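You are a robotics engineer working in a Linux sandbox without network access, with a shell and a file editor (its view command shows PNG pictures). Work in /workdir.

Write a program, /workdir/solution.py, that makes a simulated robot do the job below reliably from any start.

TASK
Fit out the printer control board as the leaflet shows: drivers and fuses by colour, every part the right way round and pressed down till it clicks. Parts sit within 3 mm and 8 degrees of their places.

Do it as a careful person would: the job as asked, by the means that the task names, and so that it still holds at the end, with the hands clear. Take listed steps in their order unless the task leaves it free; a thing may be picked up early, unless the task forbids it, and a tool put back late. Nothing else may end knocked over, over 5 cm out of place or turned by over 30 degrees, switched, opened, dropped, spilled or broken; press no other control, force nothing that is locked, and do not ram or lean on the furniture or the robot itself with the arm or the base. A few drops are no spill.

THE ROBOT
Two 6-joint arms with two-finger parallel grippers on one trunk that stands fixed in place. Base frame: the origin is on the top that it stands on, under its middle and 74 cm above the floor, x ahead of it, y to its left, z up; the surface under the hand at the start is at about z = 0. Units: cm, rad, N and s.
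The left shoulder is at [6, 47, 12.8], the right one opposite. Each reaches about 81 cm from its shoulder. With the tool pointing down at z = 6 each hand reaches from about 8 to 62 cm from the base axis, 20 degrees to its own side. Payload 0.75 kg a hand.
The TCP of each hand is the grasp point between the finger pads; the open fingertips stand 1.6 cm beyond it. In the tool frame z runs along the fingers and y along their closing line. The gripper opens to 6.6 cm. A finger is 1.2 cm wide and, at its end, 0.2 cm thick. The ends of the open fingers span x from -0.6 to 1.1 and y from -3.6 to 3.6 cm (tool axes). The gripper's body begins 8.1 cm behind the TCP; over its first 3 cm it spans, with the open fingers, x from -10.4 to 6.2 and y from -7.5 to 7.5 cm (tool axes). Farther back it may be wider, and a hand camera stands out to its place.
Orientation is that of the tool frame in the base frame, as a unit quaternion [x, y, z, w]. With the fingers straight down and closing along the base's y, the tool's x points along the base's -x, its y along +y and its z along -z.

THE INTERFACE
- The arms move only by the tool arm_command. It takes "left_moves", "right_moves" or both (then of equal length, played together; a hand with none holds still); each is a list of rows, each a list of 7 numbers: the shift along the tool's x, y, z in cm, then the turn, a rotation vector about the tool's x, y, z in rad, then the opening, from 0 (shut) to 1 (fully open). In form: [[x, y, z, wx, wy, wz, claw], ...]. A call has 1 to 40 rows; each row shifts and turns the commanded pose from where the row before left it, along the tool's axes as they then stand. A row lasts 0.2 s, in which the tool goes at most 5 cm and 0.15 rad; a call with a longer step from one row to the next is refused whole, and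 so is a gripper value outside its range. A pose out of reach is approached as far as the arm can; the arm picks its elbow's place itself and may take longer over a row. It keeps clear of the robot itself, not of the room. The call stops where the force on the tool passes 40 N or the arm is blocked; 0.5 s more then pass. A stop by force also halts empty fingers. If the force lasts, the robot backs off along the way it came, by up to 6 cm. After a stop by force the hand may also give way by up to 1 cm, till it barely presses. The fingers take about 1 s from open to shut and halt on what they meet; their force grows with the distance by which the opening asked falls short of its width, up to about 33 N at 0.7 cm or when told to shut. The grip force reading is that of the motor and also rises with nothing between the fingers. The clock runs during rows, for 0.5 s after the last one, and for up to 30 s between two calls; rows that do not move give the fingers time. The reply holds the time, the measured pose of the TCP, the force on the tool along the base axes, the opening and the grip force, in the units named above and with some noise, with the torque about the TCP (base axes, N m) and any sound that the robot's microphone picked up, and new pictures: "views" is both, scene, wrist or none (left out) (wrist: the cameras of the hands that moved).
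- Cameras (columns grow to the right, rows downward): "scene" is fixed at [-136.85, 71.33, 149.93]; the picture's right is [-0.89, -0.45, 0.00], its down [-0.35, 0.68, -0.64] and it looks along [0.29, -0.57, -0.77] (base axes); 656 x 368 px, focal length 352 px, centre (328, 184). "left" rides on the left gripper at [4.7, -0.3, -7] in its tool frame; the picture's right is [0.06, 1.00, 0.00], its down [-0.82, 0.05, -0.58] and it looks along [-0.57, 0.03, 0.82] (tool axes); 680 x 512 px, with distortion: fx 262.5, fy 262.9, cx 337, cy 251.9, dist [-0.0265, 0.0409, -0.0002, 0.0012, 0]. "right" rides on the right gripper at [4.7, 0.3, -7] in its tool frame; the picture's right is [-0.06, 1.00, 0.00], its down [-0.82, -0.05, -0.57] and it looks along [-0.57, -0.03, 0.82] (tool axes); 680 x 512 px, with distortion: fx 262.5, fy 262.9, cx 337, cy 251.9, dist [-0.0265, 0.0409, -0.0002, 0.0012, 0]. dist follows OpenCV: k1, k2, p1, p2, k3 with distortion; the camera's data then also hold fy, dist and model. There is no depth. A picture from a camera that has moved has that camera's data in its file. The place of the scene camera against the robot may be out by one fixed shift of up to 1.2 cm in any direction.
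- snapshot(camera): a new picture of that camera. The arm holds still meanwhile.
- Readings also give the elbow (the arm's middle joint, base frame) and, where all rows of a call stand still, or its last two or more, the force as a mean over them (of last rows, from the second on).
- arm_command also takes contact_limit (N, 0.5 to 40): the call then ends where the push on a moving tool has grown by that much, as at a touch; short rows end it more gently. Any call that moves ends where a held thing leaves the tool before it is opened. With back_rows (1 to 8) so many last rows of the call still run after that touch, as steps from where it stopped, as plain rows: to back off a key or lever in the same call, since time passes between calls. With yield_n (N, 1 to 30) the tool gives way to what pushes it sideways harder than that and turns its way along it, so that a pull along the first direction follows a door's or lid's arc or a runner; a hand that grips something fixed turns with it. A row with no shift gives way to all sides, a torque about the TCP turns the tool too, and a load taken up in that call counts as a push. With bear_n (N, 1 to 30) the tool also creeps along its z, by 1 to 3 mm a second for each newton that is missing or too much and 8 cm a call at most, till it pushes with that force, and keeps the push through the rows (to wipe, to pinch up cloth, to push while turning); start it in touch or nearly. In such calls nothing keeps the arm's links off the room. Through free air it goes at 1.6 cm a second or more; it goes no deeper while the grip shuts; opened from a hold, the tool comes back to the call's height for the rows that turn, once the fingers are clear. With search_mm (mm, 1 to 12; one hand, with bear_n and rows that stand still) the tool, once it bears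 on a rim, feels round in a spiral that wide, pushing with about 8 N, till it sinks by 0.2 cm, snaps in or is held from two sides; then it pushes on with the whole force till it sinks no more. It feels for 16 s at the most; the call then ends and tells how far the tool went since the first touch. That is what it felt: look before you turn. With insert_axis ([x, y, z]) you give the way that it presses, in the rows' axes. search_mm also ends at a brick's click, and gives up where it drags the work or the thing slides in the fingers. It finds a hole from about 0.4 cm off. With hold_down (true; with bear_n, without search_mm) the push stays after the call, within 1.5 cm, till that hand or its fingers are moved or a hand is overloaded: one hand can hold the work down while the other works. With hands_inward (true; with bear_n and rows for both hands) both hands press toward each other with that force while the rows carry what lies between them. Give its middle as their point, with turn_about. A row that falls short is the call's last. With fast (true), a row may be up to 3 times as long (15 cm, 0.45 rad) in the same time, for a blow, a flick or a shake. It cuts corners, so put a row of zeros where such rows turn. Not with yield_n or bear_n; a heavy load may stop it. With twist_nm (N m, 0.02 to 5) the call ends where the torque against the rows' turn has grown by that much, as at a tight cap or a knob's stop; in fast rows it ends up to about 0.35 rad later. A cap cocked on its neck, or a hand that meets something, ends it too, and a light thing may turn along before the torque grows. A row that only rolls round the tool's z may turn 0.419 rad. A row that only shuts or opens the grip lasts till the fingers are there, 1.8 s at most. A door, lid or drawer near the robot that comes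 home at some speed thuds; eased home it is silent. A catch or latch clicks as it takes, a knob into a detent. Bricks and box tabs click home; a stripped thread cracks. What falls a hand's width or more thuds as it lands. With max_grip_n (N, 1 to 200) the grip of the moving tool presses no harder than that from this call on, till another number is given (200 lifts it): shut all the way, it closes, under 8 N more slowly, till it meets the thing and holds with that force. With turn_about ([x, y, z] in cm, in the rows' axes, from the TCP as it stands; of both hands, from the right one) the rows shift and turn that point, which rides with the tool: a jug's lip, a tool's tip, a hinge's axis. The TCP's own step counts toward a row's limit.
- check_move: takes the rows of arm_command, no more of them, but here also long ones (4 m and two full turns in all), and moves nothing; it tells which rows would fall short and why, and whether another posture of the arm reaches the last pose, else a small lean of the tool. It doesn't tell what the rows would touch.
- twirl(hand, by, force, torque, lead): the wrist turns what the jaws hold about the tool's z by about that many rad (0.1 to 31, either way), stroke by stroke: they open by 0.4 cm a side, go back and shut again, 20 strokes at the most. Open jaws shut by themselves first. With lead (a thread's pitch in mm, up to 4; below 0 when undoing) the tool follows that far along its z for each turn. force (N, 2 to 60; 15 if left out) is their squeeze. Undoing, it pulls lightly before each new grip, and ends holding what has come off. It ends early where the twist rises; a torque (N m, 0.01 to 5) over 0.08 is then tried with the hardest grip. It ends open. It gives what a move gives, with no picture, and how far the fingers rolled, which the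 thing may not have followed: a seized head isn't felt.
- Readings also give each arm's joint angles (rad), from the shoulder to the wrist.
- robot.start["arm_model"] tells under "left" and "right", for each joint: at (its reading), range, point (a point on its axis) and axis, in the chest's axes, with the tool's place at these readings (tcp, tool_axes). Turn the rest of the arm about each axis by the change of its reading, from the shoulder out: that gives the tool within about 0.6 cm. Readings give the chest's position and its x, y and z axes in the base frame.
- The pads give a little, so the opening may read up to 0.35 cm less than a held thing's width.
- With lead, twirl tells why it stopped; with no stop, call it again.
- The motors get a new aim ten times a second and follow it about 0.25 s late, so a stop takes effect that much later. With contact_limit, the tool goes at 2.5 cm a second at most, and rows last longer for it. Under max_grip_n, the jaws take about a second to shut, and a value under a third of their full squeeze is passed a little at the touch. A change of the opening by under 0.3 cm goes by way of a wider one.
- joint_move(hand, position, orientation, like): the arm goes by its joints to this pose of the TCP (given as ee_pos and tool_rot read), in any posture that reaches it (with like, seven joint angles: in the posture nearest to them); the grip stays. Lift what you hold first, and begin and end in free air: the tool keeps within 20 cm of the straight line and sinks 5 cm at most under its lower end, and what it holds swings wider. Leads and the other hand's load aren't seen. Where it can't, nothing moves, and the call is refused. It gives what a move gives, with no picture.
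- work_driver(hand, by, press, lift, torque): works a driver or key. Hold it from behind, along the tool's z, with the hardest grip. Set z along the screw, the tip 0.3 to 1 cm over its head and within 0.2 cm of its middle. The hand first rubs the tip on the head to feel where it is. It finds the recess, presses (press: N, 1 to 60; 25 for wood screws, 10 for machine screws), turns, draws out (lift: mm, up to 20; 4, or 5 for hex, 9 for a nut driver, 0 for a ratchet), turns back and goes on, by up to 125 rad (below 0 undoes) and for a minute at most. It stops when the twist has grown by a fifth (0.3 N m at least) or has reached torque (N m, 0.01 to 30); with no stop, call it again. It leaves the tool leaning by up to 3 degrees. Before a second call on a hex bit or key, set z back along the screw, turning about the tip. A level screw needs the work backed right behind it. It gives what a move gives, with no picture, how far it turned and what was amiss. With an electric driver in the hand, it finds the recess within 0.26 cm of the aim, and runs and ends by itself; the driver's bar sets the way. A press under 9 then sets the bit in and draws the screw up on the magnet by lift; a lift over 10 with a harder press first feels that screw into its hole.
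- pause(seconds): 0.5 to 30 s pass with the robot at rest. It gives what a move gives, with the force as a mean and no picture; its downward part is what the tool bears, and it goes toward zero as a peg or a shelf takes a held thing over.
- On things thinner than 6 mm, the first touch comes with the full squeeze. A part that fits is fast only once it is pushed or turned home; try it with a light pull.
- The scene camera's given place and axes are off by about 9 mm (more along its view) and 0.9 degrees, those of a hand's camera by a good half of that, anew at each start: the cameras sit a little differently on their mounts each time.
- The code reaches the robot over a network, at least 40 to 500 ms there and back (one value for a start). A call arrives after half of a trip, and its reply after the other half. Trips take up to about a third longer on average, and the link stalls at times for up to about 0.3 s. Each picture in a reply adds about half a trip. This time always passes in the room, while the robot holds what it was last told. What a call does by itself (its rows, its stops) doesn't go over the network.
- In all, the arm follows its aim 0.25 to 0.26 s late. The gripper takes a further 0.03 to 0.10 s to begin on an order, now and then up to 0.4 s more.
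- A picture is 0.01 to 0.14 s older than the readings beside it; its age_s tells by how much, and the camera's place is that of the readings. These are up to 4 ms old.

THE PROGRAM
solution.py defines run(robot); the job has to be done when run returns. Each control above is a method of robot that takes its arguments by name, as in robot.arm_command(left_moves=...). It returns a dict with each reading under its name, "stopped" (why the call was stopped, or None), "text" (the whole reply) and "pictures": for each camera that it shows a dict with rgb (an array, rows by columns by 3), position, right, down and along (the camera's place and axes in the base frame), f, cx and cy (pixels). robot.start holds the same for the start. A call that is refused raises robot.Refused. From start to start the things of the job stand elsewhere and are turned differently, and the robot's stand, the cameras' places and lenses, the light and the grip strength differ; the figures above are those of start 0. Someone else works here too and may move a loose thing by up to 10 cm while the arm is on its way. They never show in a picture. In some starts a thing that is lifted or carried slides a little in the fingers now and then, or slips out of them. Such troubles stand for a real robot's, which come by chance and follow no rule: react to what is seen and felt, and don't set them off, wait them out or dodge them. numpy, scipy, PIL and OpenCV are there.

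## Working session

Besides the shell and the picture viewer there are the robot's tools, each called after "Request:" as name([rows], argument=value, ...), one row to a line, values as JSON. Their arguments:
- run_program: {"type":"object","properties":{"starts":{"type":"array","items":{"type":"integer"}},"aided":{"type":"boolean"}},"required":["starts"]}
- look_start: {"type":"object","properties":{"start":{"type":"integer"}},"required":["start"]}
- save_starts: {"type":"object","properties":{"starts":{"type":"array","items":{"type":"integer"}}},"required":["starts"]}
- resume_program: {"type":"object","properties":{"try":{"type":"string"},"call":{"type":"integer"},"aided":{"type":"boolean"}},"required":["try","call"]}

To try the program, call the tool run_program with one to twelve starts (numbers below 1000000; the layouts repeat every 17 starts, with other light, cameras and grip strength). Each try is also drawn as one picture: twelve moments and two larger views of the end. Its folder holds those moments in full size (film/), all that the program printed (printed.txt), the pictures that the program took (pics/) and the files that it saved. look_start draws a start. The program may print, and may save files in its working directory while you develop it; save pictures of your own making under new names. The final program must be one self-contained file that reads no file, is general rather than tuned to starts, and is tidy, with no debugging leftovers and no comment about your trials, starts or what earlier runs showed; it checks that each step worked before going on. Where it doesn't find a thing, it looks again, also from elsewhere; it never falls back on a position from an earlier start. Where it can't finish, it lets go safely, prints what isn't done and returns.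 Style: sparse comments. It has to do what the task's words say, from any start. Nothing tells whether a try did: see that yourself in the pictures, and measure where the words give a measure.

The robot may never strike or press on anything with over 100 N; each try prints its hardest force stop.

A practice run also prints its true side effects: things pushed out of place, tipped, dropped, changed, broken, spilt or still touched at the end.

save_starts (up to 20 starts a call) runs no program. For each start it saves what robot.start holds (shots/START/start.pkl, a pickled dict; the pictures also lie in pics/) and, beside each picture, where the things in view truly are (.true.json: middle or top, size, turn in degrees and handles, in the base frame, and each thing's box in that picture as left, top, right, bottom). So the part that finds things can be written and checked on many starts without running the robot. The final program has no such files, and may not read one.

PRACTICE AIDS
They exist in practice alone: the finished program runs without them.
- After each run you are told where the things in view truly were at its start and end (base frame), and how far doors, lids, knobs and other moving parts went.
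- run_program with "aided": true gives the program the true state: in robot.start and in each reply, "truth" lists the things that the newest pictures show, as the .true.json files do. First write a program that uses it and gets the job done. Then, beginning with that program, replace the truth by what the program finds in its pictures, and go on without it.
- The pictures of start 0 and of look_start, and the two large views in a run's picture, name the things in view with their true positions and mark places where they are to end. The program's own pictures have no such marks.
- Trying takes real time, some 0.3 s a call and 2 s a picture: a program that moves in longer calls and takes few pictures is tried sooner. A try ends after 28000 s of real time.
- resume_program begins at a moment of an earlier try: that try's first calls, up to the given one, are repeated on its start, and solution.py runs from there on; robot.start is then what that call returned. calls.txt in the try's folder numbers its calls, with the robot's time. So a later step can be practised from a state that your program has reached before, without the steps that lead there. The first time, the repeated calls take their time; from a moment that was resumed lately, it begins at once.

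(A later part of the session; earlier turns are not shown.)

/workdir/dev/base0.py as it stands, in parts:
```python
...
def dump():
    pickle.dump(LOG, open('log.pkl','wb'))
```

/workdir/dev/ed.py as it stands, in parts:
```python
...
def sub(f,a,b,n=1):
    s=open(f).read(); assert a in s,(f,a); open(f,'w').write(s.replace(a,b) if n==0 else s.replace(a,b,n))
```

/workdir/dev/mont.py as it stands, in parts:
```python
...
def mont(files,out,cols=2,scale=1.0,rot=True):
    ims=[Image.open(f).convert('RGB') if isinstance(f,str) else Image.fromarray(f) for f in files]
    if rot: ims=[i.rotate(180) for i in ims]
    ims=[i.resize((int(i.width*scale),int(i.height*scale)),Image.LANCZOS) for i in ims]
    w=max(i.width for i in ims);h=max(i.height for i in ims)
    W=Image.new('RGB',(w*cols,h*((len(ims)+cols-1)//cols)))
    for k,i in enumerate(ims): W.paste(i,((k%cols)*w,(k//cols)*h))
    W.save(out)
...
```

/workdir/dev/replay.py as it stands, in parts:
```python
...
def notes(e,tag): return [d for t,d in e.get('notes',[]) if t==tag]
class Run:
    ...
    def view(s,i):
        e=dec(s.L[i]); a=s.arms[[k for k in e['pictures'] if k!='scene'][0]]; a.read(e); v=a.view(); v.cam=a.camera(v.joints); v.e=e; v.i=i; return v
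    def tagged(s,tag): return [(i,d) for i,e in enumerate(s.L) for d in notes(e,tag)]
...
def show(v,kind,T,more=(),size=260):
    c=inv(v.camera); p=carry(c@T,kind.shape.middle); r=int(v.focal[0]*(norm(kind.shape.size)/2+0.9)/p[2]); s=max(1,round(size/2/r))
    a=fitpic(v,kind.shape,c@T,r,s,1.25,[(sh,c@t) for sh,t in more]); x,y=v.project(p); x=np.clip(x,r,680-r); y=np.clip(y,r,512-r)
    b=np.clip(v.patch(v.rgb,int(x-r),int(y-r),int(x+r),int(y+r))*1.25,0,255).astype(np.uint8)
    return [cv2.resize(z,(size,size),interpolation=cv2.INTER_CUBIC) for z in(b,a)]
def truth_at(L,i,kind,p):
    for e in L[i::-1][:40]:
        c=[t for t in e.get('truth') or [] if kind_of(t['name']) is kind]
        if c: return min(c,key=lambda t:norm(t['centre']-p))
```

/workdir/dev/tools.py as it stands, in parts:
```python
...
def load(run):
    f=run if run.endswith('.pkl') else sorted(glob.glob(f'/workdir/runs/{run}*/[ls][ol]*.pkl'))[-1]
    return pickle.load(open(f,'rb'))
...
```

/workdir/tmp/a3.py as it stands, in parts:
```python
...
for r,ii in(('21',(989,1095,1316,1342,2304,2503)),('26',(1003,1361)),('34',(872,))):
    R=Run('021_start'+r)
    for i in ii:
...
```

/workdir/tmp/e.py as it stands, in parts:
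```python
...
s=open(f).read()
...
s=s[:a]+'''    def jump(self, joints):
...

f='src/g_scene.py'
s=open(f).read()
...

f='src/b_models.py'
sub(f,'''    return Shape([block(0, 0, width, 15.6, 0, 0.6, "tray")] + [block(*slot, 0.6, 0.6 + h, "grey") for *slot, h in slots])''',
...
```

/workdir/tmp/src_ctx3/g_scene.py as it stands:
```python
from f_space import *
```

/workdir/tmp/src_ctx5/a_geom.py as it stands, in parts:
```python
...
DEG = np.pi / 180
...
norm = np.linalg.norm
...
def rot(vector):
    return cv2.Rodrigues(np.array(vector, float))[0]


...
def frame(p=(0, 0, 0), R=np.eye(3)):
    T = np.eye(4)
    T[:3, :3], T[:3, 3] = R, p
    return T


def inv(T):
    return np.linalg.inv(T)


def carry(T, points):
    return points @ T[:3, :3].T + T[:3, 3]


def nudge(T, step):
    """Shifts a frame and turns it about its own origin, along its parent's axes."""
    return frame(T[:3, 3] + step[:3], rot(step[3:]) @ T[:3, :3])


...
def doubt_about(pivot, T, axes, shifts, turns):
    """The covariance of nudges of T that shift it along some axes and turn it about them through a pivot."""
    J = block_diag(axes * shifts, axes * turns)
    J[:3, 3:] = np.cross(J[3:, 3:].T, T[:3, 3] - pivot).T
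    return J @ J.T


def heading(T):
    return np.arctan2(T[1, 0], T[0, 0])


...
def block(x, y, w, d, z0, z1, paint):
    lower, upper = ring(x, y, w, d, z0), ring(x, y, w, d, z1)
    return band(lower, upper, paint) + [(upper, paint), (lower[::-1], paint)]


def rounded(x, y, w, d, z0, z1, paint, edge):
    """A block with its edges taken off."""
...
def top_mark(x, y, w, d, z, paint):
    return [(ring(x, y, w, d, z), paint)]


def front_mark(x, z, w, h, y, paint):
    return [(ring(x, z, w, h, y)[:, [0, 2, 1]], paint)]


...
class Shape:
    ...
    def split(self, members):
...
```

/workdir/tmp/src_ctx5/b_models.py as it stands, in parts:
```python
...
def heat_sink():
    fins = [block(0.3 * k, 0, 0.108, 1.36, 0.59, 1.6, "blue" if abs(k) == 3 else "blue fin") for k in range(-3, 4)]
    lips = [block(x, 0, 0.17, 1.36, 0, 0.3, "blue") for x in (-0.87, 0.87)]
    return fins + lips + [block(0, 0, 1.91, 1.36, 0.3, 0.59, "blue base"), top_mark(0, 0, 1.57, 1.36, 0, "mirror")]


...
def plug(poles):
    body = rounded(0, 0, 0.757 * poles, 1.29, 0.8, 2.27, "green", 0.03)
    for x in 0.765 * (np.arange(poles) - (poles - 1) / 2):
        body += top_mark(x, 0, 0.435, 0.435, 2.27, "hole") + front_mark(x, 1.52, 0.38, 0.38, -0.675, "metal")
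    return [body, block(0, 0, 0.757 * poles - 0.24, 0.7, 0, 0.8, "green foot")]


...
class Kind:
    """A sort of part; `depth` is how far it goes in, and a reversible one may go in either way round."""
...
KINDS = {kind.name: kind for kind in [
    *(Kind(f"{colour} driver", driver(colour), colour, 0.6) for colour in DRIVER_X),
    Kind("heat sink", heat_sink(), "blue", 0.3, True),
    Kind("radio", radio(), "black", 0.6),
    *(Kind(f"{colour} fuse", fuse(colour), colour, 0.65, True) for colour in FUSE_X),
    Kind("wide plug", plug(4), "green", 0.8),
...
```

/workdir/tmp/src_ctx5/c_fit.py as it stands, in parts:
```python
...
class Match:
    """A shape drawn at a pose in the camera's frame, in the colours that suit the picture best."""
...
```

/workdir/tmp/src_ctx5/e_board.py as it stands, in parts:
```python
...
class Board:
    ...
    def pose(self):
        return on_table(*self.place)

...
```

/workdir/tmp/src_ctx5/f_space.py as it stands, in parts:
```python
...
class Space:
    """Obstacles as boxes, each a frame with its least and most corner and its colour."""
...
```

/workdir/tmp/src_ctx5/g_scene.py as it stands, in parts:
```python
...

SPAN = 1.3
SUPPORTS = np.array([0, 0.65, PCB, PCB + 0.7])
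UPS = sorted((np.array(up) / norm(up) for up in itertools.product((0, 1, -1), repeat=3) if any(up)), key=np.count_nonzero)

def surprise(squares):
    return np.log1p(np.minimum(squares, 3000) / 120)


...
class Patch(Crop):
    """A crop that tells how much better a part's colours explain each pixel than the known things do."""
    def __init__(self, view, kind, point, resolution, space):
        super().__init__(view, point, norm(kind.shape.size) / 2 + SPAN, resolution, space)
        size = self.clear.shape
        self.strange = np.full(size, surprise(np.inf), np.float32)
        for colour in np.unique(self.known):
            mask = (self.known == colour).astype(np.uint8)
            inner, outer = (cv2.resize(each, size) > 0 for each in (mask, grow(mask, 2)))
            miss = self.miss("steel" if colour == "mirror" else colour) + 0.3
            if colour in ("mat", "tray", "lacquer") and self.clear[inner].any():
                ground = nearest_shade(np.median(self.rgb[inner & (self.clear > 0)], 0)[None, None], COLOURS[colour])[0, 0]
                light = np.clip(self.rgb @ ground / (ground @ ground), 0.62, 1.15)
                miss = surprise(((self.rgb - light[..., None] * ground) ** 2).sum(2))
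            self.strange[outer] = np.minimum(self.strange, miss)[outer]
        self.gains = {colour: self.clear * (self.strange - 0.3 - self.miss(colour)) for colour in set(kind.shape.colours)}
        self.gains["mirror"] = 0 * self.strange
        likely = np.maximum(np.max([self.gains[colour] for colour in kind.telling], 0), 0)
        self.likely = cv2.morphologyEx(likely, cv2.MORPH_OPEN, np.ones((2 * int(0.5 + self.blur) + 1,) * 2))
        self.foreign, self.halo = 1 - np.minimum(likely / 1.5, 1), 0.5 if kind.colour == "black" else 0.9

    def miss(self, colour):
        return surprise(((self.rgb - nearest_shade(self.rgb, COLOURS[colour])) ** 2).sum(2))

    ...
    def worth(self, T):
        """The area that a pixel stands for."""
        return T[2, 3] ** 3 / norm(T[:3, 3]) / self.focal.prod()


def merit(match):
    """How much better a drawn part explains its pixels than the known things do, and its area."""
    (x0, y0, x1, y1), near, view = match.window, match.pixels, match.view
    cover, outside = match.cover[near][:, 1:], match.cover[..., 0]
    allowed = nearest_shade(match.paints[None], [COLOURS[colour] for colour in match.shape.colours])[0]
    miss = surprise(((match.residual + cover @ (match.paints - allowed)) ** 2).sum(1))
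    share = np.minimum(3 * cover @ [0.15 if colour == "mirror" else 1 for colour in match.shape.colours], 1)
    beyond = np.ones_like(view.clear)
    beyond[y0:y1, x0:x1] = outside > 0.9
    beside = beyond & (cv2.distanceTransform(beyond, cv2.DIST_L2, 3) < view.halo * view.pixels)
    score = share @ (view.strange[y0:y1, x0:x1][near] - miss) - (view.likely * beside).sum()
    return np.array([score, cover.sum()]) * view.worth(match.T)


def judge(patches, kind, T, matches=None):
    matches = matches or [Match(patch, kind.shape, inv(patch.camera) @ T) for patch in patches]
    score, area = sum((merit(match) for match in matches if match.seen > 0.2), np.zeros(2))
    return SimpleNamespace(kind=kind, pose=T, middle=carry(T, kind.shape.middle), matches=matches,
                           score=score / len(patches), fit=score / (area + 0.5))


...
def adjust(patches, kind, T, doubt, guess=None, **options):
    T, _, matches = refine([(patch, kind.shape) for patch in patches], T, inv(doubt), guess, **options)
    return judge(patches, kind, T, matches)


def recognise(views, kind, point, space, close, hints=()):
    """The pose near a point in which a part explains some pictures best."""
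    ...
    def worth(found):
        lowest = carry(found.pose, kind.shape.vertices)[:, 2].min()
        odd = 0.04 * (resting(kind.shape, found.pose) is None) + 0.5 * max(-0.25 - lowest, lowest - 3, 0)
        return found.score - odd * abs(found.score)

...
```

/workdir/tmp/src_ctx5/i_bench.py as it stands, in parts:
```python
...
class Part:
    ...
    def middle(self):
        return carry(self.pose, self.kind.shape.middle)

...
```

View /workdir/tmp/m.png

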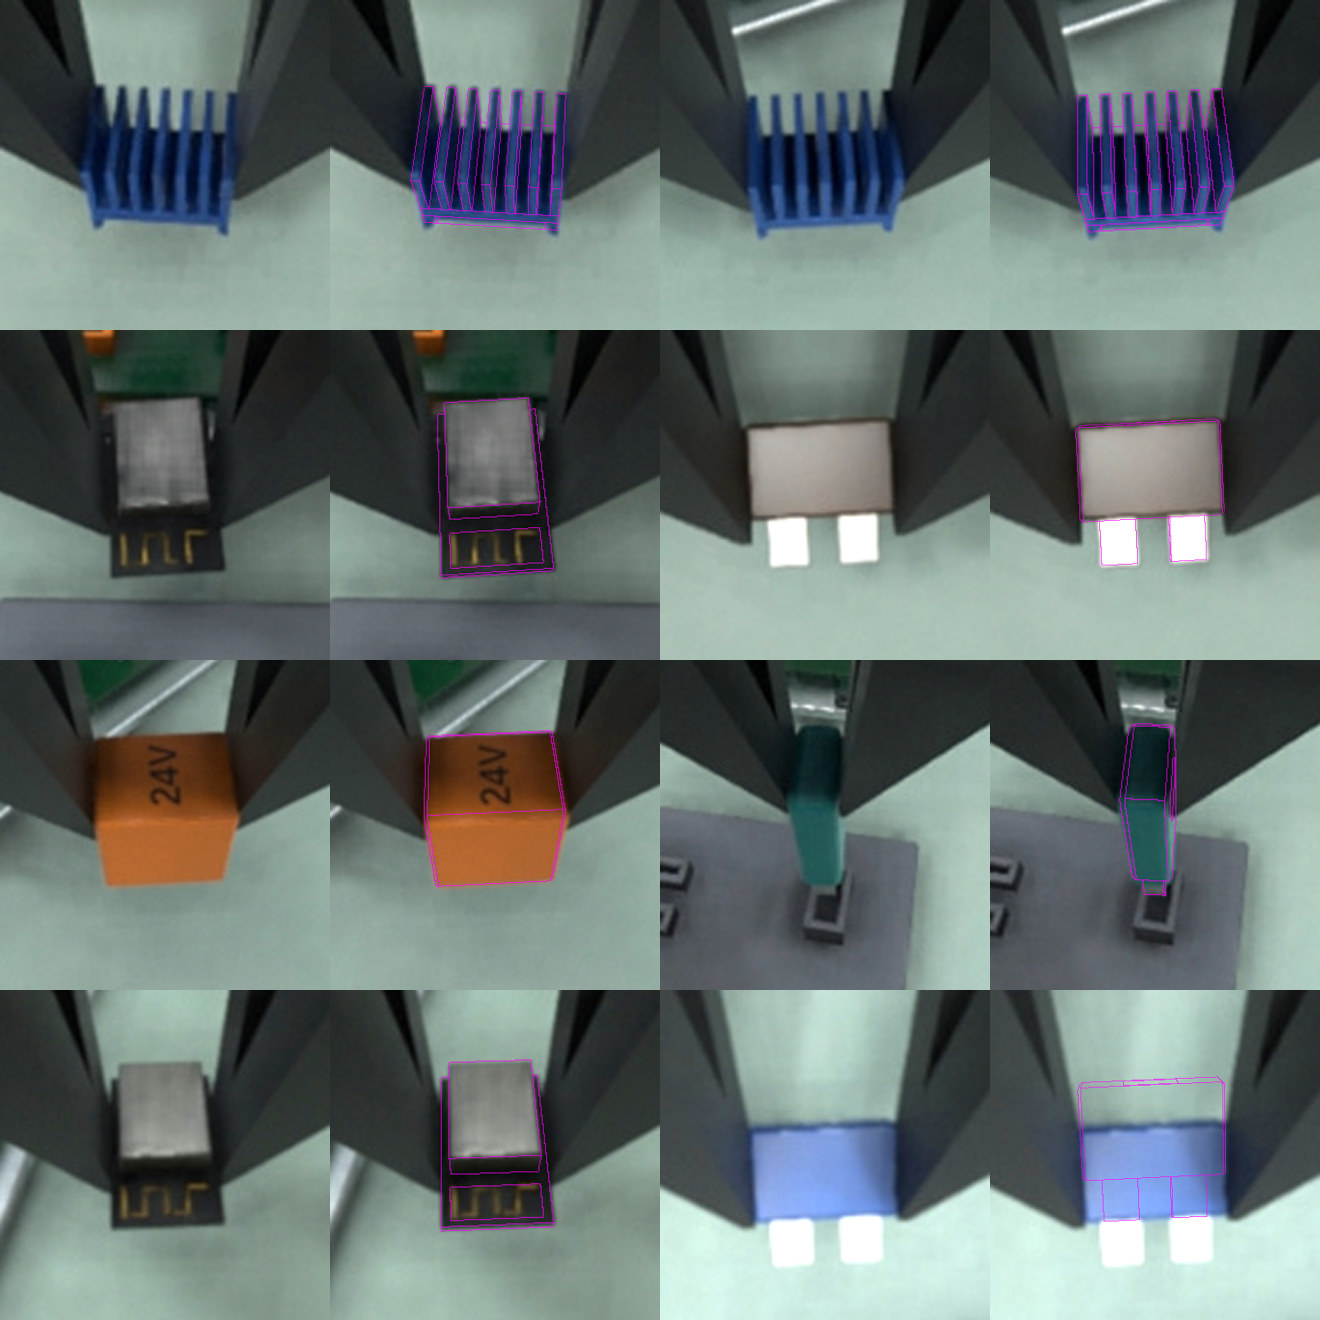

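```bash
cd /workdir; cat > dev/cal_geom.py <<'E'
from replay import *
from g_scene import *
def plug2(p,poles):
    hy,hw,hd,sz,sw,d,top,fy,fd,mid=p
    body = rounded(0, 0, 0.757 * poles, d, mid, top, "green", 0.03)
    for x in 0.765 * (np.arange(poles) - (poles - 1) / 2):
        body += top_mark(x, hy, hw, hd, top, "hole") + front_mark(x, sz, sw, sw, -d/2-.01, "metal")
    return [body, block(0, fy, 0.757 * poles - 0.24, fd, 0, mid, "green foot")]
def sink2(p,_):
    t,d,base,top,lip,ld,bd=p
    fins = [block(0.3 * k, 0, t, d, base, top, "blue" if abs(k) == 3 else "blue fin") for k in range(-3, 4)]
    lips = [block(x, 0, 0.17, ld, 0, lip, "blue") for x in (-0.87, 0.87)]
    return fins + lips + [block(0, 0, 1.91, bd, lip, base, "blue base")]
B={'plug':(plug2,[.14,.45,.45,1.52,.38,1.29,2.27,0,.7,.8]),'sink':(sink2,[.108,1.36,.59,1.6,.3,1.36,1.36])}
build,p=B[sys.argv[1]]; p=np.array(p); cases=[]
for r in('21','23','26','34'):
    R=Run('021_start'+r); seen=set()
    for i,d in R.tagged('exam'):
        kind=KINDS[d['kind']]; mid=carry(d['found'],kind.shape.middle); key=(d['kind'],*(mid/2).round(),round(d['found'][2,2]))
        if sys.argv[1] in d['kind'] and d['fit']>1.3 and mid[2]<1.6 and key not in seen and norm(truth_at(R.L,i,kind,mid)['centre']-mid)<1:
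            seen.add(key); cases.append([kind,[Patch(R.view(k),kind,mid,40,Space(d['boxes'])) for k in d['views']],d['found']])
print(len(cases))
def K(p,kind): return Kind(kind.name,build(p,4 if 'wide' in kind.name else 2),kind.colour,1)
def pred(m,ref):
    x0,y0,x1,y1=m.window; full=np.zeros(m.view.rgb.shape[:2]+(m.cover.shape[2],),np.float32); full[...,0]=1; full[y0:y1,x0:x1]=m.cover
    x0,y0,x1,y1=ref.window; c=full[y0:y1,x0:x1][ref.pixels]; return c[:,1:]@ref.paints+c[:,:1]*ref.behind[ref.pixels]
n=len(p); p0=p.copy()
for it in range(7):
    H=np.eye(n)/.1**2; g=(p0-p)/.1**2; fits=[]; ks={}
    for c in cases:
        if c[0].name not in ks: ks[c[0].name]=K(p,c[0]),[(K(p+.02*d,c[0]).shape,K(p-.02*d,c[0]).shape) for d in np.eye(n)]
        k,var=ks[c[0].name]; T=c[2]; D=doubt_about(carry(T,k.shape.middle),T,np.eye(3),.2,.1)
        f=adjust(c[1],k,T,D,slack=.05); c[2]=f.pose; fits.append((f.fit,np.arccos(abs(f.pose[2,:3]).max())/DEG))
        Hc=np.zeros((n+6+3*len(f.matches),)*2); gc=np.zeros(len(Hc)); Hc[n:,n:]=block_diag(inv(D)*.1,np.eye(3*len(f.matches))/.05**2)
        for j,m in enumerate(f.matches):
            C=m.view.camera; W=C@m.T
            J=[(pred(Match(m.view,a,m.T),m)-pred(Match(m.view,b,m.T),m)).ravel()/.04 for a,b in var]
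            J+=[(pred(Match(m.view,k.shape,inv(C)@nudge(W,.02*d)),m)-pred(Match(m.view,k.shape,inv(C)@nudge(W,-.02*d)),m)).ravel()/.04 for d in np.eye(6)]
            J=np.array(J+J[n:n+3]); ix=np.r_[:n+6,n+6+3*j:n+9+3*j]; w=np.repeat(m.weight,3)/m.noise/12
            Hc[np.ix_(ix,ix)]+=(J*w)@J.T; gc[ix]+=(J*w)@m.residual.ravel()
        S=Hc[:n,n:]@inv(Hc[n:,n:]); H+=Hc[:n,:n]-S@Hc[n:,:n]; g+=gc[:n]-S@gc[n:]
    p=p+1.2*np.linalg.solve(H,g); print(np.mean(fits,0),p,flush=True)
print(np.sqrt(np.diag(inv(H))))
E
(./py dev/cal_geom.py plug > tmp/o1 2>&1 & ./py dev/cal_geom.py sink > tmp/o2 2>&1; wait); cat tmp/o1 tmp/o2; ./py -c "
import pickle
T=pickle.load(open('/workdir/data/layouts.pkl','rb'))
print({t['name']:t['size'] for t in T[3] if t['tilt']==0})"
```

```text
22
[1.938 0.975] [0.141 0.432 0.476 1.517 0.388 1.293 2.269 0.001 0.718 0.802]
[1.959 0.989] [0.142 0.429 0.485 1.518 0.39  1.293 2.269 0.    0.728 0.803]
[1.961 1.03 ] [0.143 0.429 0.487 1.519 0.392 1.293 2.271 0.001 0.734 0.805]
[1.961 1.06 ] [0.143 0.43  0.489 1.523 0.393 1.294 2.274 0.001 0.738 0.808]
[1.962 1.093] [0.144 0.43  0.489 1.524 0.394 1.294 2.275 0.002 0.741 0.808]
[1.962 1.103] [0.144 0.43  0.49  1.524 0.394 1.294 2.275 0.004 0.742 0.808]
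[1.962 1.11 ] [0.143 0.43  0.49  1.524 0.394 1.294 2.275 0.004 0.743 0.809]
[0.001 0.001 0.001 0.006 0.005 0.001 0.003 0.002 0.003 0.003]
16
[1.939 0.904] [0.109 1.358 0.598 1.602 0.226 1.368 1.351]
[1.986 0.804] [0.11  1.358 0.607 1.61  0.168 1.361 1.35 ]
[2.001 0.829] [0.111 1.359 0.606 1.611 0.104 1.358 1.352]
[2.01  0.829] [0.111 1.36  0.599 1.605 0.045 1.362 1.357]
[2.015 0.789] [0.112 1.36  0.595 1.601 0.007 1.359 1.363]
[2.019 0.758] [ 0.112  1.36   0.58   1.587 -0.031  1.341  1.372]
[2.016 0.798] [ 0.112  1.362  0.57   1.577 -0.041  1.26   1.381]
[0.    0.002 0.009 0.008 0.009 0.048 0.003]
{'purple motor driver': [1.6, 2.0, 1.1], 'red motor driver': [1.6, 2.0, 1.1], 'pink motor driver': [1.6, 2.0, 1.1], 'relay': [1.6, 2.0, 2.9], 'radio module': [2.6, 1.6, 1.5], 'heat sink': [1.9, 1.4, 1.6], 'fuse holder': [11.2, 15.6, 1.4], 'driver holder': [10.4, 15.6, 1.8], 'leaflet': [42.0, 19.3, 26.5], 'retaining cap': [1.8, 1.8, 1.5], 'idler gear': [3.9, 3.8, 1.5], 'spur gear': [4.9, 4.8, 1.2], 'spacer': [1.6, 1.5, 2.4], 'large gear': [4.9, 4.8, 1.5], 'memory card': [2.4, 0.2, 3.2], 'memory stick': [1.8, 0.8, 4.5], 'drive yoke': [1.7, 1.7, 2.4], 'bearing bridge': [19.1, 3.4, 1.0], 'small gear': [1.9, 1.9, 1.5]}
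```

```bash
cd /workdir; cat > dev/ed1.py <<'E'
from ed import *
f='src/b_models.py'
sub(f,'top_mark(x, 0, 0.435, 0.435, 2.27, "hole") + front_mark(x, 1.52, 0.38, 0.38, -0.675, "metal")','top_mark(x, 0.143, 0.43, 0.49, 2.27, "hole") + front_mark(x, 1.52, 0.39, 0.39, -0.655, "metal")')
sub(f,'0.757 * poles - 0.24, 0.7, 0, 0.8','0.757 * poles - 0.24, 0.74, 0, 0.8')
f='src/g_scene.py'
sub(f,'''        self.strange = np.full(size, surprise(np.inf), np.float32)
''','''        self.strange = np.full(size, surprise(np.inf), np.float32)
''')
sub(f,'''else colour) + 0.3
''','''else colour) + OFF
''')
sub(f,'''        likely = np.maximum(np.max([self.gains[colour] for colour in kind.telling], 0), 0)
''','''        likely = np.maximum(np.max([self.gains[colour] for colour in kind.telling], 0) + 0.3 - OFF, 0)
        self.agreeing = {colour: self.miss(colour) < np.clip(self.strange - 0.6, 0.7, 1.6) for colour in kind.telling}
''')
sub(f,'''SPAN = 1.3
''','''SPAN = 1.3
OFF = 0.8
''')
sub(f,'''    return np.array([score, cover.sum()]) * view.worth(match.T)
''','''    agreeing = np.concatenate([mask[y0:y1, x0:x1][near][cover @ np.equal(match.shape.colours, colour) > 0.85]
                               for colour, mask in view.agreeing.items()])
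    return np.array([score, cover.sum(), agreeing.sum(), agreeing.size, share @ miss]) * view.worth(match.T)
''')
sub(f,'''    score, area = sum((merit(match) for match in matches if match.seen > 0.2), np.zeros(2))''','''    score, area, agreeing, telling, rough = sum((merit(match) for match in matches if match.seen > 0.2), np.zeros(5))''')
sub(f,'''fit=score / (area + 0.5))''','''fit=score / (area + 0.5), agreement=agreeing / (telling + 0.1), rough=rough / (area + 0.1))''')
E
./py dev/ed1.py; cat > dev/t_exam.py <<'E'
from replay import *
import g_scene
from g_scene import *
import time
tl=lambda T:np.arccos(T[2,2].clip(-1,1))/DEG
def verdict(f,t):
    if t is None or norm(f.middle-t['centre'])>1: return 'far'
    if abs(tl(f.pose)-t['tilt'])>10: return 'tilt'
    per=360/len(f.kind.turns)
    if t['tilt']<30 and abs((heading(f.pose)/DEG-t['yaw']+per/2)%per-per/2)>10: return 'yaw'
    return 'ok'
if __name__=='__main__':
  out=[]
  for r in sys.argv[2].split(','):
    R=Run(r); seen=set()
    for i,d in R.tagged('exam'):
        kind=KINDS[d['kind']]; key=(d['kind'],*(d['point'][:2]/2).round(),len(d['views'])>2)
        if key in seen or (sys.argv[3:] and not any(w in d['kind'] for w in sys.argv[3:])): continue
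        seen.add(key); t=truth_at(R.L,i,kind,d['point']); there=t is not None and norm((t['centre']-d['point'])[:2])<1.8
        f=recognise([R.view(k) for k in d['views']],kind,d['point'],Space(d['boxes']),True,d['hints'])
        out.append(dict(run=r,i=i,kind=kind.name,there=there,v=verdict(f,truth_at(R.L,i,kind,f.middle)),fit=f.fit,agree=f.agreement,lead=f.lead,rough=f.rough,pose=f.pose,n=len(d['views']),z=t and t['centre'][2],score=f.score))
  pickle.dump(out,open('tmp/exam_%s.pkl'%sys.argv[1],'wb'))
E
cat > dev/s_exam.py <<'E'
import pickle,numpy as np,sys
o=[x for k in 'ab' for x in pickle.load(open('/workdir/tmp/exam_%s.pkl'%k,'rb'))]
line=lambda x:'%s:%d %s n%d %s z%s fit %.2f ag %.2f ro %.2f lead %.2f'%(x['run'][-2:],x['i'],x['kind'],x['n'],x['v'],x['z'],x['fit'],x['agree'],x['rough'],x['lead'])
print(len(o),'there',sum(x['there'] for x in o),'ok',sum(x['v']=='ok' for x in o))
print('WRONG'); [print(' ',line(x)) for x in o if x['there'] and x['v']!='ok']
print('WEAK'); [print(' ',line(x)) for x in o if x['v']=='ok' and (x['fit']<.3 or x['agree']<.8)]
print('FALSE'); [print(' ',line(x)) for x in o if not x['there'] and x['v']!='ok' and x['fit']>0 and x['agree']>.6]
E
time (./py dev/t_exam.py a 021_start21,021_start23 & ./py dev/t_exam.py b 021_start26,021_start34; wait); ./py dev/s_exam.py
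```

```text
315 there 208 ok 210
WRONG
  21:1201 heat sink n3 tilt z2.8 fit 0.68 ag 0.95 ro 1.40 lead 0.44
  21:2473 relay n2 far z2.1 fit 1.70 ag 0.97 ro 1.29 lead 1.39
  23:1881 card n2 tilt z2.2 fit 0.44 ag 0.98 ro 0.58 lead 0.06
  26:1015 radio n2 yaw z2.2 fit 0.99 ag 0.92 ro 1.08 lead 0.05
  34:968 red fuse n2 far z0.9 fit 1.94 ag 0.97 ro 0.75 lead 0.19
  34:1042 blue fuse n2 tilt z2.4 fit 0.53 ag 0.61 ro 1.93 lead 0.05
WEAK
  21:354 red driver n3 ok z2.0 fit 0.11 ag 0.96 ro 1.07 lead 3.26
  21:502 yellow driver n2 ok z2.0 fit -0.11 ag 0.96 ro 1.16 lead 2.73
  21:536 yellow driver n3 ok z2.0 fit 0.28 ag 0.99 ro 1.00 lead 3.92
  21:2524 card n2 ok z2.2 fit 0.14 ag 0.81 ro 1.26 lead 1.24
  21:2554 card n3 ok z2.2 fit 0.20 ag 0.90 ro 1.37 lead 2.69
  23:45 purple driver n2 ok z2.0 fit 0.01 ag 0.97 ro 1.15 lead 2.63
  23:797 pink driver n2 ok z2.2 fit -0.13 ag 0.79 ro 1.56 lead 0.85
  23:923 heat sink n2 ok z2.2 fit 0.12 ag 0.93 ro 1.82 lead 0.77
  23:1148 brown fuse n2 ok z2.5 fit 0.27 ag 0.91 ro 1.19 lead 0.41
  23:1391 red fuse n2 ok z0.3 fit 1.71 ag 0.64 ro 1.18 lead 2.08
  23:1931 card n2 ok z2.2 fit -0.08 ag 0.88 ro 0.87 lead 0.23
  26:372 yellow driver n2 ok z2.2 fit 0.29 ag 0.97 ro 0.93 lead 4.05
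  26:667 pink driver n2 ok z2.2 fit 0.03 ag 0.98 ro 0.85 lead 2.74
  26:1278 red fuse n2 ok z0.3 fit 1.75 ag 0.62 ro 1.15 lead 0.80
  34:96 purple driver n2 ok z2.0 fit -0.22 ag 0.97 ro 0.94 lead 0.28
  34:126 purple driver n2 ok z2.0 fit 0.07 ag 0.97 ro 0.93 lead 2.58
  34:158 purple driver n3 ok z2.0 fit 0.21 ag 0.98 ro 0.96 lead 2.80
  34:250 purple driver n3 ok z2.0 fit 0.16 ag 0.98 ro 0.99 lead 2.58
  34:429 red driver n2 ok z2.0 fit -0.08 ag 0.97 ro 0.95 lead 1.84
  34:536 red driver n3 ok z2.0 fit 0.17 ag 0.98 ro 0.86 lead 2.83
  34:607 pink driver n2 ok z2.0 fit 0.18 ag 0.98 ro 1.00 lead 2.76
  34:1002 red fuse n2 ok z2.4 fit 0.29 ag 0.92 ro 1.20 lead 0.55
  34:1003 red fuse n3 ok z2.4 fit 0.26 ag 0.95 ro 1.28 lead 0.52
  34:1759 card n2 ok z2.2 fit 0.09 ag 0.97 ro 0.87 lead 0.53
  34:1765 card n2 ok z2.2 fit 0.15 ag 0.97 ro 0.97 lead 0.48
FALSE
  21:1423 brown fuse n2 far z2.5 fit 0.66 ag 0.87 ro 0.82 lead 0.15
  21:1424 brown fuse n3 far z2.5 fit 0.45 ag 0.86 ro 0.72 lead 0.20
  21:1452 brown fuse n2 far z2.5 fit 0.42 ag 0.78 ro 1.56 lead 0.95
  21:1463 brown fuse n2 far z2.5 fit 0.52 ag 0.93 ro 0.63 lead 0.04
  21:1464 brown fuse n3 far z2.5 fit 0.55 ag 0.87 ro 0.75 lead 0.27
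  21:1716 wide plug n2 far z2.7 fit 0.38 ag 0.66 ro 1.68 lead 0.07
  21:1857 wide plug n2 far z2.7 fit 0.37 ag 0.82 ro 0.70 lead 0.01
  21:1961 narrow plug n2 far z1.2 fit 1.19 ag 0.80 ro 1.27 lead 0.05
  21:1962 narrow plug n3 far z1.2 fit 1.09 ag 0.83 ro 1.26 lead 0.01
  23:432 yellow driver n3 far z2.0 fit 0.31 ag 0.68 ro 2.73 lead 0.07
  23:1053 radio n2 far z0.8 fit 0.38 ag 0.79 ro 0.93 lead 0.06
  23:1054 radio n3 far z0.8 fit 0.42 ag 0.87 ro 1.01 lead 0.07
  23:1085 radio n2 far z0.8 fit 0.40 ag 0.67 ro 1.91 lead 0.05
  23:1161 brown fuse n2 far z2.5 fit 0.24 ag 0.78 ro 1.47 lead 0.23
  23:1164 brown fuse n2 far z2.5 fit 0.44 ag 0.73 ro 1.24 lead 0.21
  23:1191 brown fuse n2 far z2.5 fit 0.05 ag 0.63 ro 2.83 lead 0.81
  23:1198 brown fuse n3 far z2.5 fit 0.16 ag 0.82 ro 2.66 lead 0.01
  26:1084 brown fuse n2 far z2.5 fit 0.50 ag 0.88 ro 1.66 lead 0.25
  26:1085 brown fuse n3 far z2.5 fit 0.34 ag 0.70 ro 1.96 lead 0.60
  26:1813 narrow plug n2 far z1.2 fit 1.20 ag 0.82 ro 0.91 lead 0.11
  26:1815 narrow plug n3 far z1.2 fit 1.49 ag 0.91 ro 0.93 lead 0.01
  34:884 brown fuse n2 far z0.5 fit 0.29 ag 0.87 ro 2.52 lead 0.30
  34:885 brown fuse n3 far z0.5 fit 0.26 ag 0.90 ro 2.60 lead 0.06
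  34:1059 blue fuse n2 far z2.4 fit 0.11 ag 0.87 ro 1.53 lead 0.04
  34:1122 blue fuse n2 far z2.4 fit 0.43 ag 0.77 ro 1.28 lead 0.19
  34:1406 wide plug n2 far z2.7 fit 0.68 ag 0.77 ro 1.25 lead 0.03
  34:1407 wide plug n3 far z2.7 fit 0.71 ag 0.75 ro 1.36 lead 0.02
  34:1416 wide plug n2 far z2.7 fit 0.62 ag 0.78 ro 1.41 lead 0.03
  34:1417 wide plug n3 far z2.7 fit 0.57 ag 0.73 ro 1.42 lead 0.00
  34:1496 narrow plug n2 far z1.2 fit 1.06 ag 0.87 ro 1.01 lead 0.55
  34:1548 narrow plug n3 far z2.7 fit 1.03 ag 0.87 ro 1.04 lead 0.04
  34:1553 narrow plug n2 far z2.7 fit 1.06 ag 0.82 ro 1.13 lead 0.12
  34:1626 narrow plug n2 far z2.7 fit 0.96 ag 0.88 ro 1.15 lead 0.01
  34:1627 narrow plug n3 far z2.7 fit 0.79 ag 0.85 ro 1.21 lead 0.04
real	5m26.316s
user	10m8.526s
sys	0m0.723s
```

```bash
cd /workdir; cat > dev/v_exam.py <<'E'
from replay import *
o=[x for k in 'ab' for x in pickle.load(open('/workdir/tmp/exam_%s.pkl'%k,'rb'))]
ims=[]; Rs={}
for a in sys.argv[1:]:
    r,i=a.split(':'); x=[x for x in o if x['run'].endswith(r) and x['i']==int(i)][0]
    if r not in Rs: Rs[r]=Run(x['run'])
    R=Rs[r]; d=notes(R.L[int(i)],'exam')[0]
    for k in d['views'][:2]: ims+=show(R.view(k),KINDS[d['kind']],x['pose'],size=160)
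mont(ims,'/workdir/tmp/m.png',8)
E
./py dev/v_exam.py 21:2473 34:968 26:1015 34:1042 21:1423 21:1463 21:1857 21:1961 23:1053 26:1084 26:1815 34:884 34:1406 34:1496 34:1122 34:96
```

```text
(no output)
```

View /workdir/tmp/m.png

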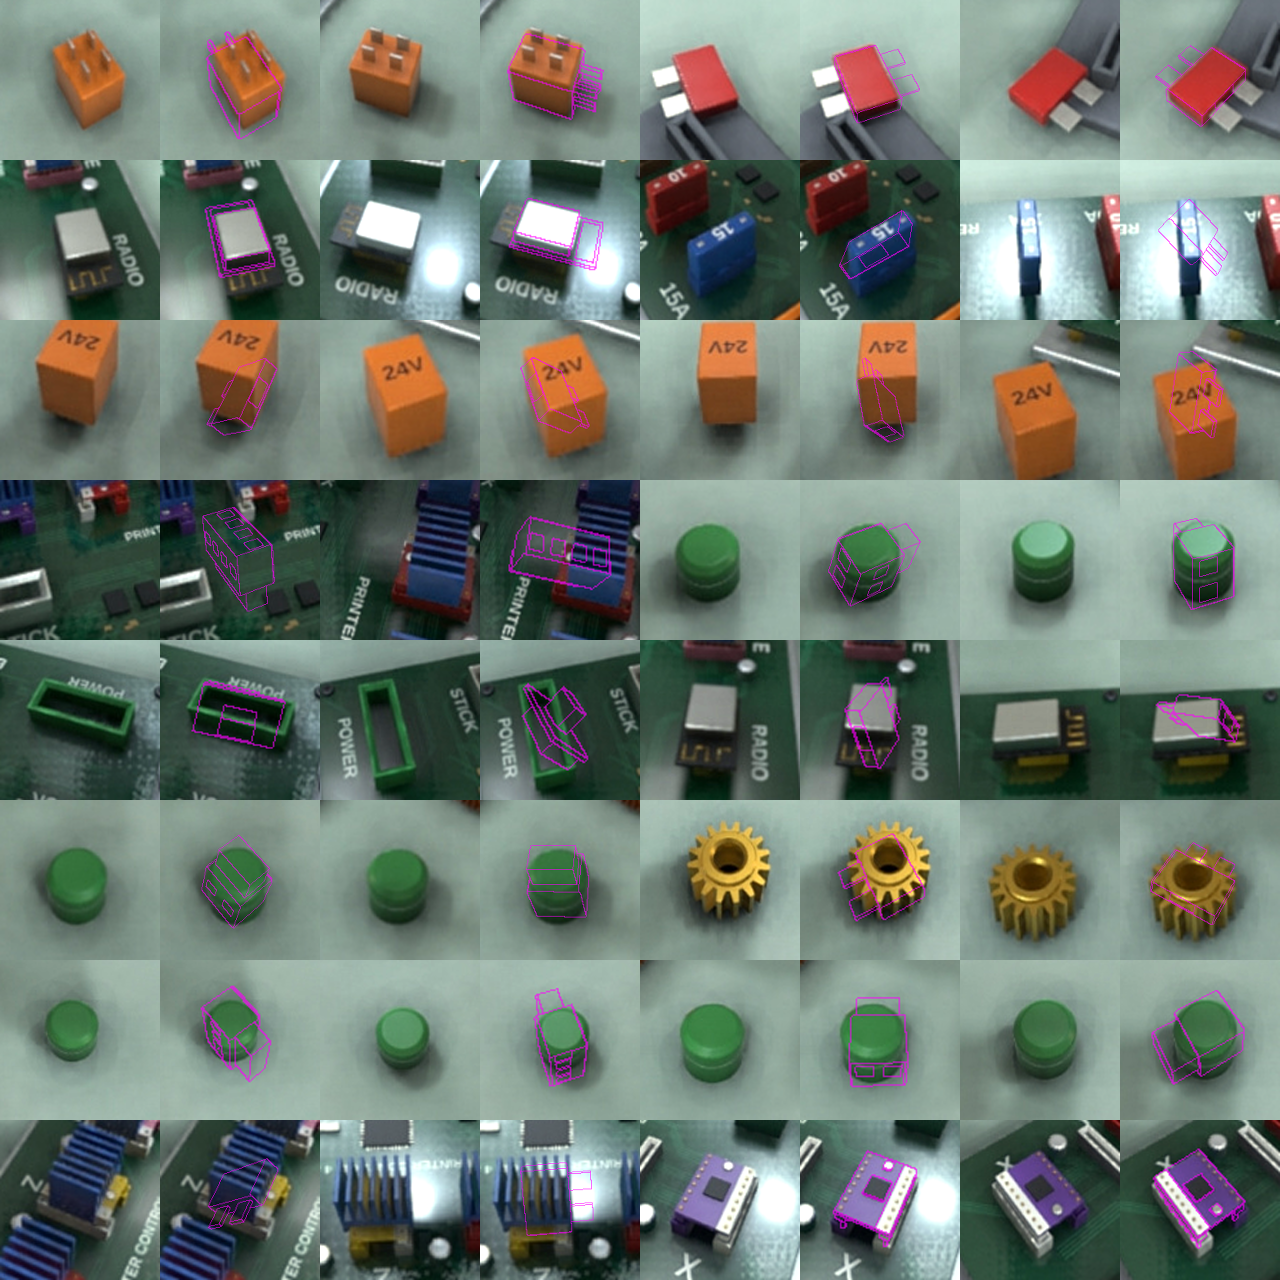

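```bash
cd /workdir; cat > tmp/a9.py <<'E'
from t_exam import *
o=[x for k in 'ab' for x in pickle.load(open('/workdir/tmp/exam_%s.pkl'%k,'rb'))]
old=g_scene.adjust
for a in sys.argv[1:]:
    r,i=a.split(':'); i=int(i); R=Run('021_start'+r); d=notes(R.L[i],'exam')[0]; kind=KINDS[d['kind']]; t=truth_at(R.L,i,kind,d['point']); print(t,d['point'])
    def spy(p,k,T,*a,**o):
        f=old(p,k,T,*a,**o); print('  res%d'%p[0].pixels,T[:3,2].round(1),'->',f.pose[:3,2].round(1),f.middle.round(1),'score %.2f ro %.2f'%(f.score,f.rough)); return f
    g_scene.adjust=spy
    f=recognise([R.view(k) for k in d['views']],kind,d['point'],Space(d['boxes']),True,d['hints'])
f=lambda a:'/'.join('%.2f'%x for x in np.percentile(a,(0,10,50,100)))
for k in KINDS:
    a=np.array([(x['fit'],x['agree'],x['rough'],x['lead']) for x in o if x['kind']==k and x['v']=='ok' and x['z']<1.7])
    if len(a): print(k,len(a),*map(f,a.T))
E
./py tmp/a9.py 34:968 21:2473
```

```text
{'name': 'red fuse', 'centre': [12.4, -20.6, 0.9], 'size': [0.5, 1.9, 1.9], 'yaw': -24.0, 'tilt': 90, 'foot_top_z': [0.6, 1.1]} [ 12.875 -20.615   0.82 ]
  res10 [0.3 0.9 0. ] -> [ 0.4  0.9 -0. ] [ 12.8 -20.6   0.9] score 6.25 ro 0.80
  res10 [-0.3 -0.9  0. ] -> [-0.4 -0.9  0.1] [ 13.1 -19.9   0.7] score 6.61 ro 0.78
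  res10 [0.2 0.7 0.7] -> [0.3 0.9 0.4] [ 13.  -20.5   0.6] score 4.76 ro 1.27
  res10 [0.5 0.6 0.6] -> [0.5 0.7 0.4] [ 12.8 -20.4   0.6] score 3.77 ro 1.33
  res10 [0.  0.8 0.6] -> [0.1 0.8 0.6] [ 12.9 -20.5   0.8] score 3.88 ro 1.29
  res10 [-0.9 -0.5  0. ] -> [-0.5 -0.8  0.3] [ 13.1 -19.8   0.7] score 5.19 ro 1.01
  res10 [-0.2 -0.7 -0.7] -> [-0.4 -0.9  0.1] [ 13.1 -19.9   0.9] score 5.60 ro 0.96
  res10 [ 0.  -0.8 -0.6] -> [-0.4 -0.9 -0.3] [ 13.  -19.9   0.9] score 4.85 ro 0.96
  res10 [0.4 0.9 0. ] -> [ 0.4  0.9 -0. ] [ 12.8 -20.6   0.9] score 6.25 ro 0.80
  res10 [-0.4 -0.9  0.1] -> [-0.4 -0.9  0.1] [ 13.1 -19.9   0.7] score 6.51 ro 0.80
  res10 [ 0.4  0.9 -0.1] -> [ 0.4  0.9 -0. ] [ 12.8 -20.5   0.9] score 6.25 ro 0.80
  res22 [-0.4 -0.9  0.1] -> [-0.4 -0.9  0. ] [ 13.1 -19.9   0.7] score 6.46 ro 0.76
  res22 [ 0.4  0.9 -0. ] -> [ 0.4  0.9 -0. ] [ 12.8 -20.6   0.9] score 6.29 ro 0.76
  res22 [0.1 0.8 0.6] -> [0.1 0.8 0.6] [ 12.9 -20.4   0.6] score 4.02 ro 1.14
  res22 [-0.4 -0.9  0. ] -> [-0.4 -0.9  0. ] [ 13.1 -19.9   0.7] score 6.47 ro 0.76
  res22 [-0.4 -0.9  0. ] -> [-0.4 -0.9  0. ] [ 13.1 -19.9   0.7] score 6.44 ro 0.76
  res22 [-0.4 -0.9  0. ] -> [-0.4 -0.9  0. ] [ 13.1 -19.9   0.8] score 6.48 ro 0.75
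{'name': 'relay', 'centre': [39.5, -9.3, 2.1], 'size': [1.6, 2.0, 2.9], 'yaw': 99.0, 'tilt': 173, 'foot_top_z': [0.5, 3.6]} [39.601 -9.741  1.297]
  res10 [-1.  -0.2  0. ] -> [-1.  -0.1 -0.1] [39.9 -9.7  0.9] score 9.92 ro 1.34
  res10 [1.  0.2 0. ] -> [1.  0.1 0.1] [39.2 -9.8  0.9] score 8.76 ro 1.37
  res10 [-0.7  0.4  0.6] -> [-0.7  0.   0.7] [39.7 -9.6  1. ] score 5.91 ro 1.97
  res10 [-1.  -0.2  0. ] -> [-1.  -0.2 -0. ] [39.9 -9.6  0.7] score 7.14 ro 1.71
  res10 [ 0.3 -0.9  0. ] -> [ 0.2 -1.   0.1] [39.5 -9.3  0.5] score 7.10 ro 1.69
  res10 [-0.9 -0.5  0. ] -> [-1.  -0.3 -0.1] [39.8 -9.5  1.2] score 4.88 ro 1.91
  res10 [-0.6 -0.8  0. ] -> [-0.9 -0.3 -0.2] [39.9 -9.6  1. ] score 7.35 ro 1.57
  res10 [ 0.5 -0.5  0.7] -> [ 0.2 -0.5  0.9] [39.5 -9.8  1.3] score 2.25 ro 2.19
  res10 [0.1 0.1 1. ] -> [-0.  0.  1.] [39.5 -9.8  0.8] score 10.98 ro 1.39
  res10 [-1.  -0.1 -0.1] -> [-1.  -0.1 -0.1] [39.9 -9.7  1. ] score 9.88 ro 1.35
  res10 [1.  0.1 0.1] -> [1.  0.1 0.1] [39.2 -9.7  0.9] score 8.64 ro 1.38
  res10 [ 0.1 -0.  -1. ] -> [ 0. -0. -1.] [39.5 -9.8  1.4] score 8.28 ro 1.27
  res10 [-0.1  0.   1. ] -> [-0.  0.  1.] [39.5 -9.8  0.7] score 10.97 ro 1.40
  res10 [-1.  -0.1 -0.1] -> [-1.  -0.2 -0. ] [39.9 -9.6  0.7] score 7.32 ro 1.70
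  res10 [1.  0.1 0.1] -> [1.  0.1 0.1] [39.2 -9.7  0.7] score 6.87 ro 1.67
  res21 [-1.  -0.1 -0.1] -> [-1.  -0.1 -0. ] [39.8 -9.6  0.7] score 10.53 ro 1.29
  res21 [1.  0.1 0.1] -> [1.  0.1 0. ] [39.1 -9.6  0.6] score 9.11 ro 1.26
  res21 [-0.  0.  1.] -> [ 0. -0.  1.] [39.5 -9.8  0.7] score 11.08 ro 1.37
  res21 [-1.  -0.1 -0. ] -> [-1.  -0.1 -0. ] [39.8 -9.6  0.7] score 10.54 ro 1.29
  res21 [-1.  -0.1 -0. ] -> [-1.  -0.1 -0. ] [39.8 -9.6  0.7] score 10.48 ro 1.30
  res21 [-1.  -0.1 -0. ] -> [-1.  -0.1 -0. ] [39.8 -9.6  0.7] score 10.62 ro 1.29
purple driver 6 0.85/0.98/1.30/1.66 0.83/0.88/0.94/0.97 0.78/0.81/0.94/1.79 1.91/2.70/3.68/4.81
red driver 6 1.78/1.82/1.95/2.22 0.97/0.97/0.98/0.98 0.71/0.72/0.79/0.91 4.26/4.35/4.51/5.21
yellow driver 4 1.70/1.73/1.84/2.03 0.97/0.97/0.98/0.98 0.90/0.95/1.14/1.27 4.36/4.36/4.50/4.88
pink driver 8 1.18/1.23/1.53/2.08 0.89/0.93/0.96/0.98 0.73/0.79/0.94/1.41 0.41/0.52/2.97/3.70
heat sink 17 1.33/1.60/2.02/2.21 0.95/0.97/0.99/0.99 0.62/0.64/0.78/1.41 0.44/1.97/3.07/4.52
radio 3 0.55/0.59/0.73/1.01 0.93/0.93/0.94/0.98 0.60/0.61/0.64/1.00 1.73/2.12/3.70/4.40
brown fuse 8 1.30/1.48/1.68/1.82 0.95/0.96/0.98/0.98 0.40/0.43/0.52/0.65 0.18/0.24/1.19/2.07
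red fuse 8 1.71/1.73/2.22/2.38 0.62/0.63/0.98/0.98 0.48/0.51/0.68/1.18 0.07/0.36/0.86/2.08
blue fuse 7 1.57/1.84/2.08/2.49 0.97/0.97/0.98/0.98 0.38/0.44/0.64/0.99 0.34/0.58/1.37/2.45
wide plug 9 1.84/1.86/2.04/2.16 0.96/0.97/0.98/0.99 0.50/0.53/0.57/0.79 0.21/1.53/4.22/4.88
narrow plug 11 1.90/1.90/2.07/2.24 0.94/0.95/0.97/0.99 0.37/0.39/0.45/0.59 0.75/1.45/1.79/2.61
relay 11 1.79/2.12/2.43/2.57 0.96/0.96/0.99/0.99 0.51/0.58/0.67/1.29 0.00/0.22/1.09/2.41
```

```bash
cd /workdir; cat > tmp/a10.py <<'E'
from t_exam import *
R=Run('021_start21'); d=notes(R.L[2473],'exam')[0]; kind=KINDS['relay']
vs=[R.view(k) for k in d['views']]; sp=Space(d['boxes']); P=[Patch(v,kind,np.array([39.5,-9.8,1.4]),40,sp) for v in vs]
best=None
for yaw in range(0,180,20):
    Rm=rot(yaw*DEG*Z)@rot(np.pi*X); T=frame(np.array([39.5,-9.8,1.4])-Rm@kind.shape.middle,Rm)
    f=adjust(P,kind,T,doubt_about(carry(T,kind.shape.middle),T,np.eye(3),.3,.2),slack=.08)
    if best is None or f.score>best.score: best=f
print(best.score,[(c,p.round()) for c,p in zip(kind.shape.colours,best.matches[0].paints) if c=='metal'])
ims=[]
for v in vs: ims+=show(v,kind,best.pose,size=300)
for r,i in (('21',2399),('23',1846)):
    R=Run('021_start'+r); j,d=[x for x in R.tagged('exam') if x[0]<i][-1]; print(j,d['fit'],len(d['views']))
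    for k in d['views'][:2]: ims+=show(R.view(k),kind,d['found'],size=300)
mont(ims,'tmp/m.png',4)
E
./py tmp/a10.py
```

```text
8.475884547839076 [('metal', array([115.,  75.,  48.], dtype=float32)), ('metal', array([115.,  76.,  52.], dtype=float32)), ('metal', array([100.,  56.,  25.], dtype=float32)), ('metal', array([115.,  75.,  48.], dtype=float32)), ('metal', array([115.,  75.,  48.], dtype=float32)), ('metal', array([132., 124., 120.], dtype=float32))]
2390 2.2859814442195017 2
1837 2.333980409112609 2
```

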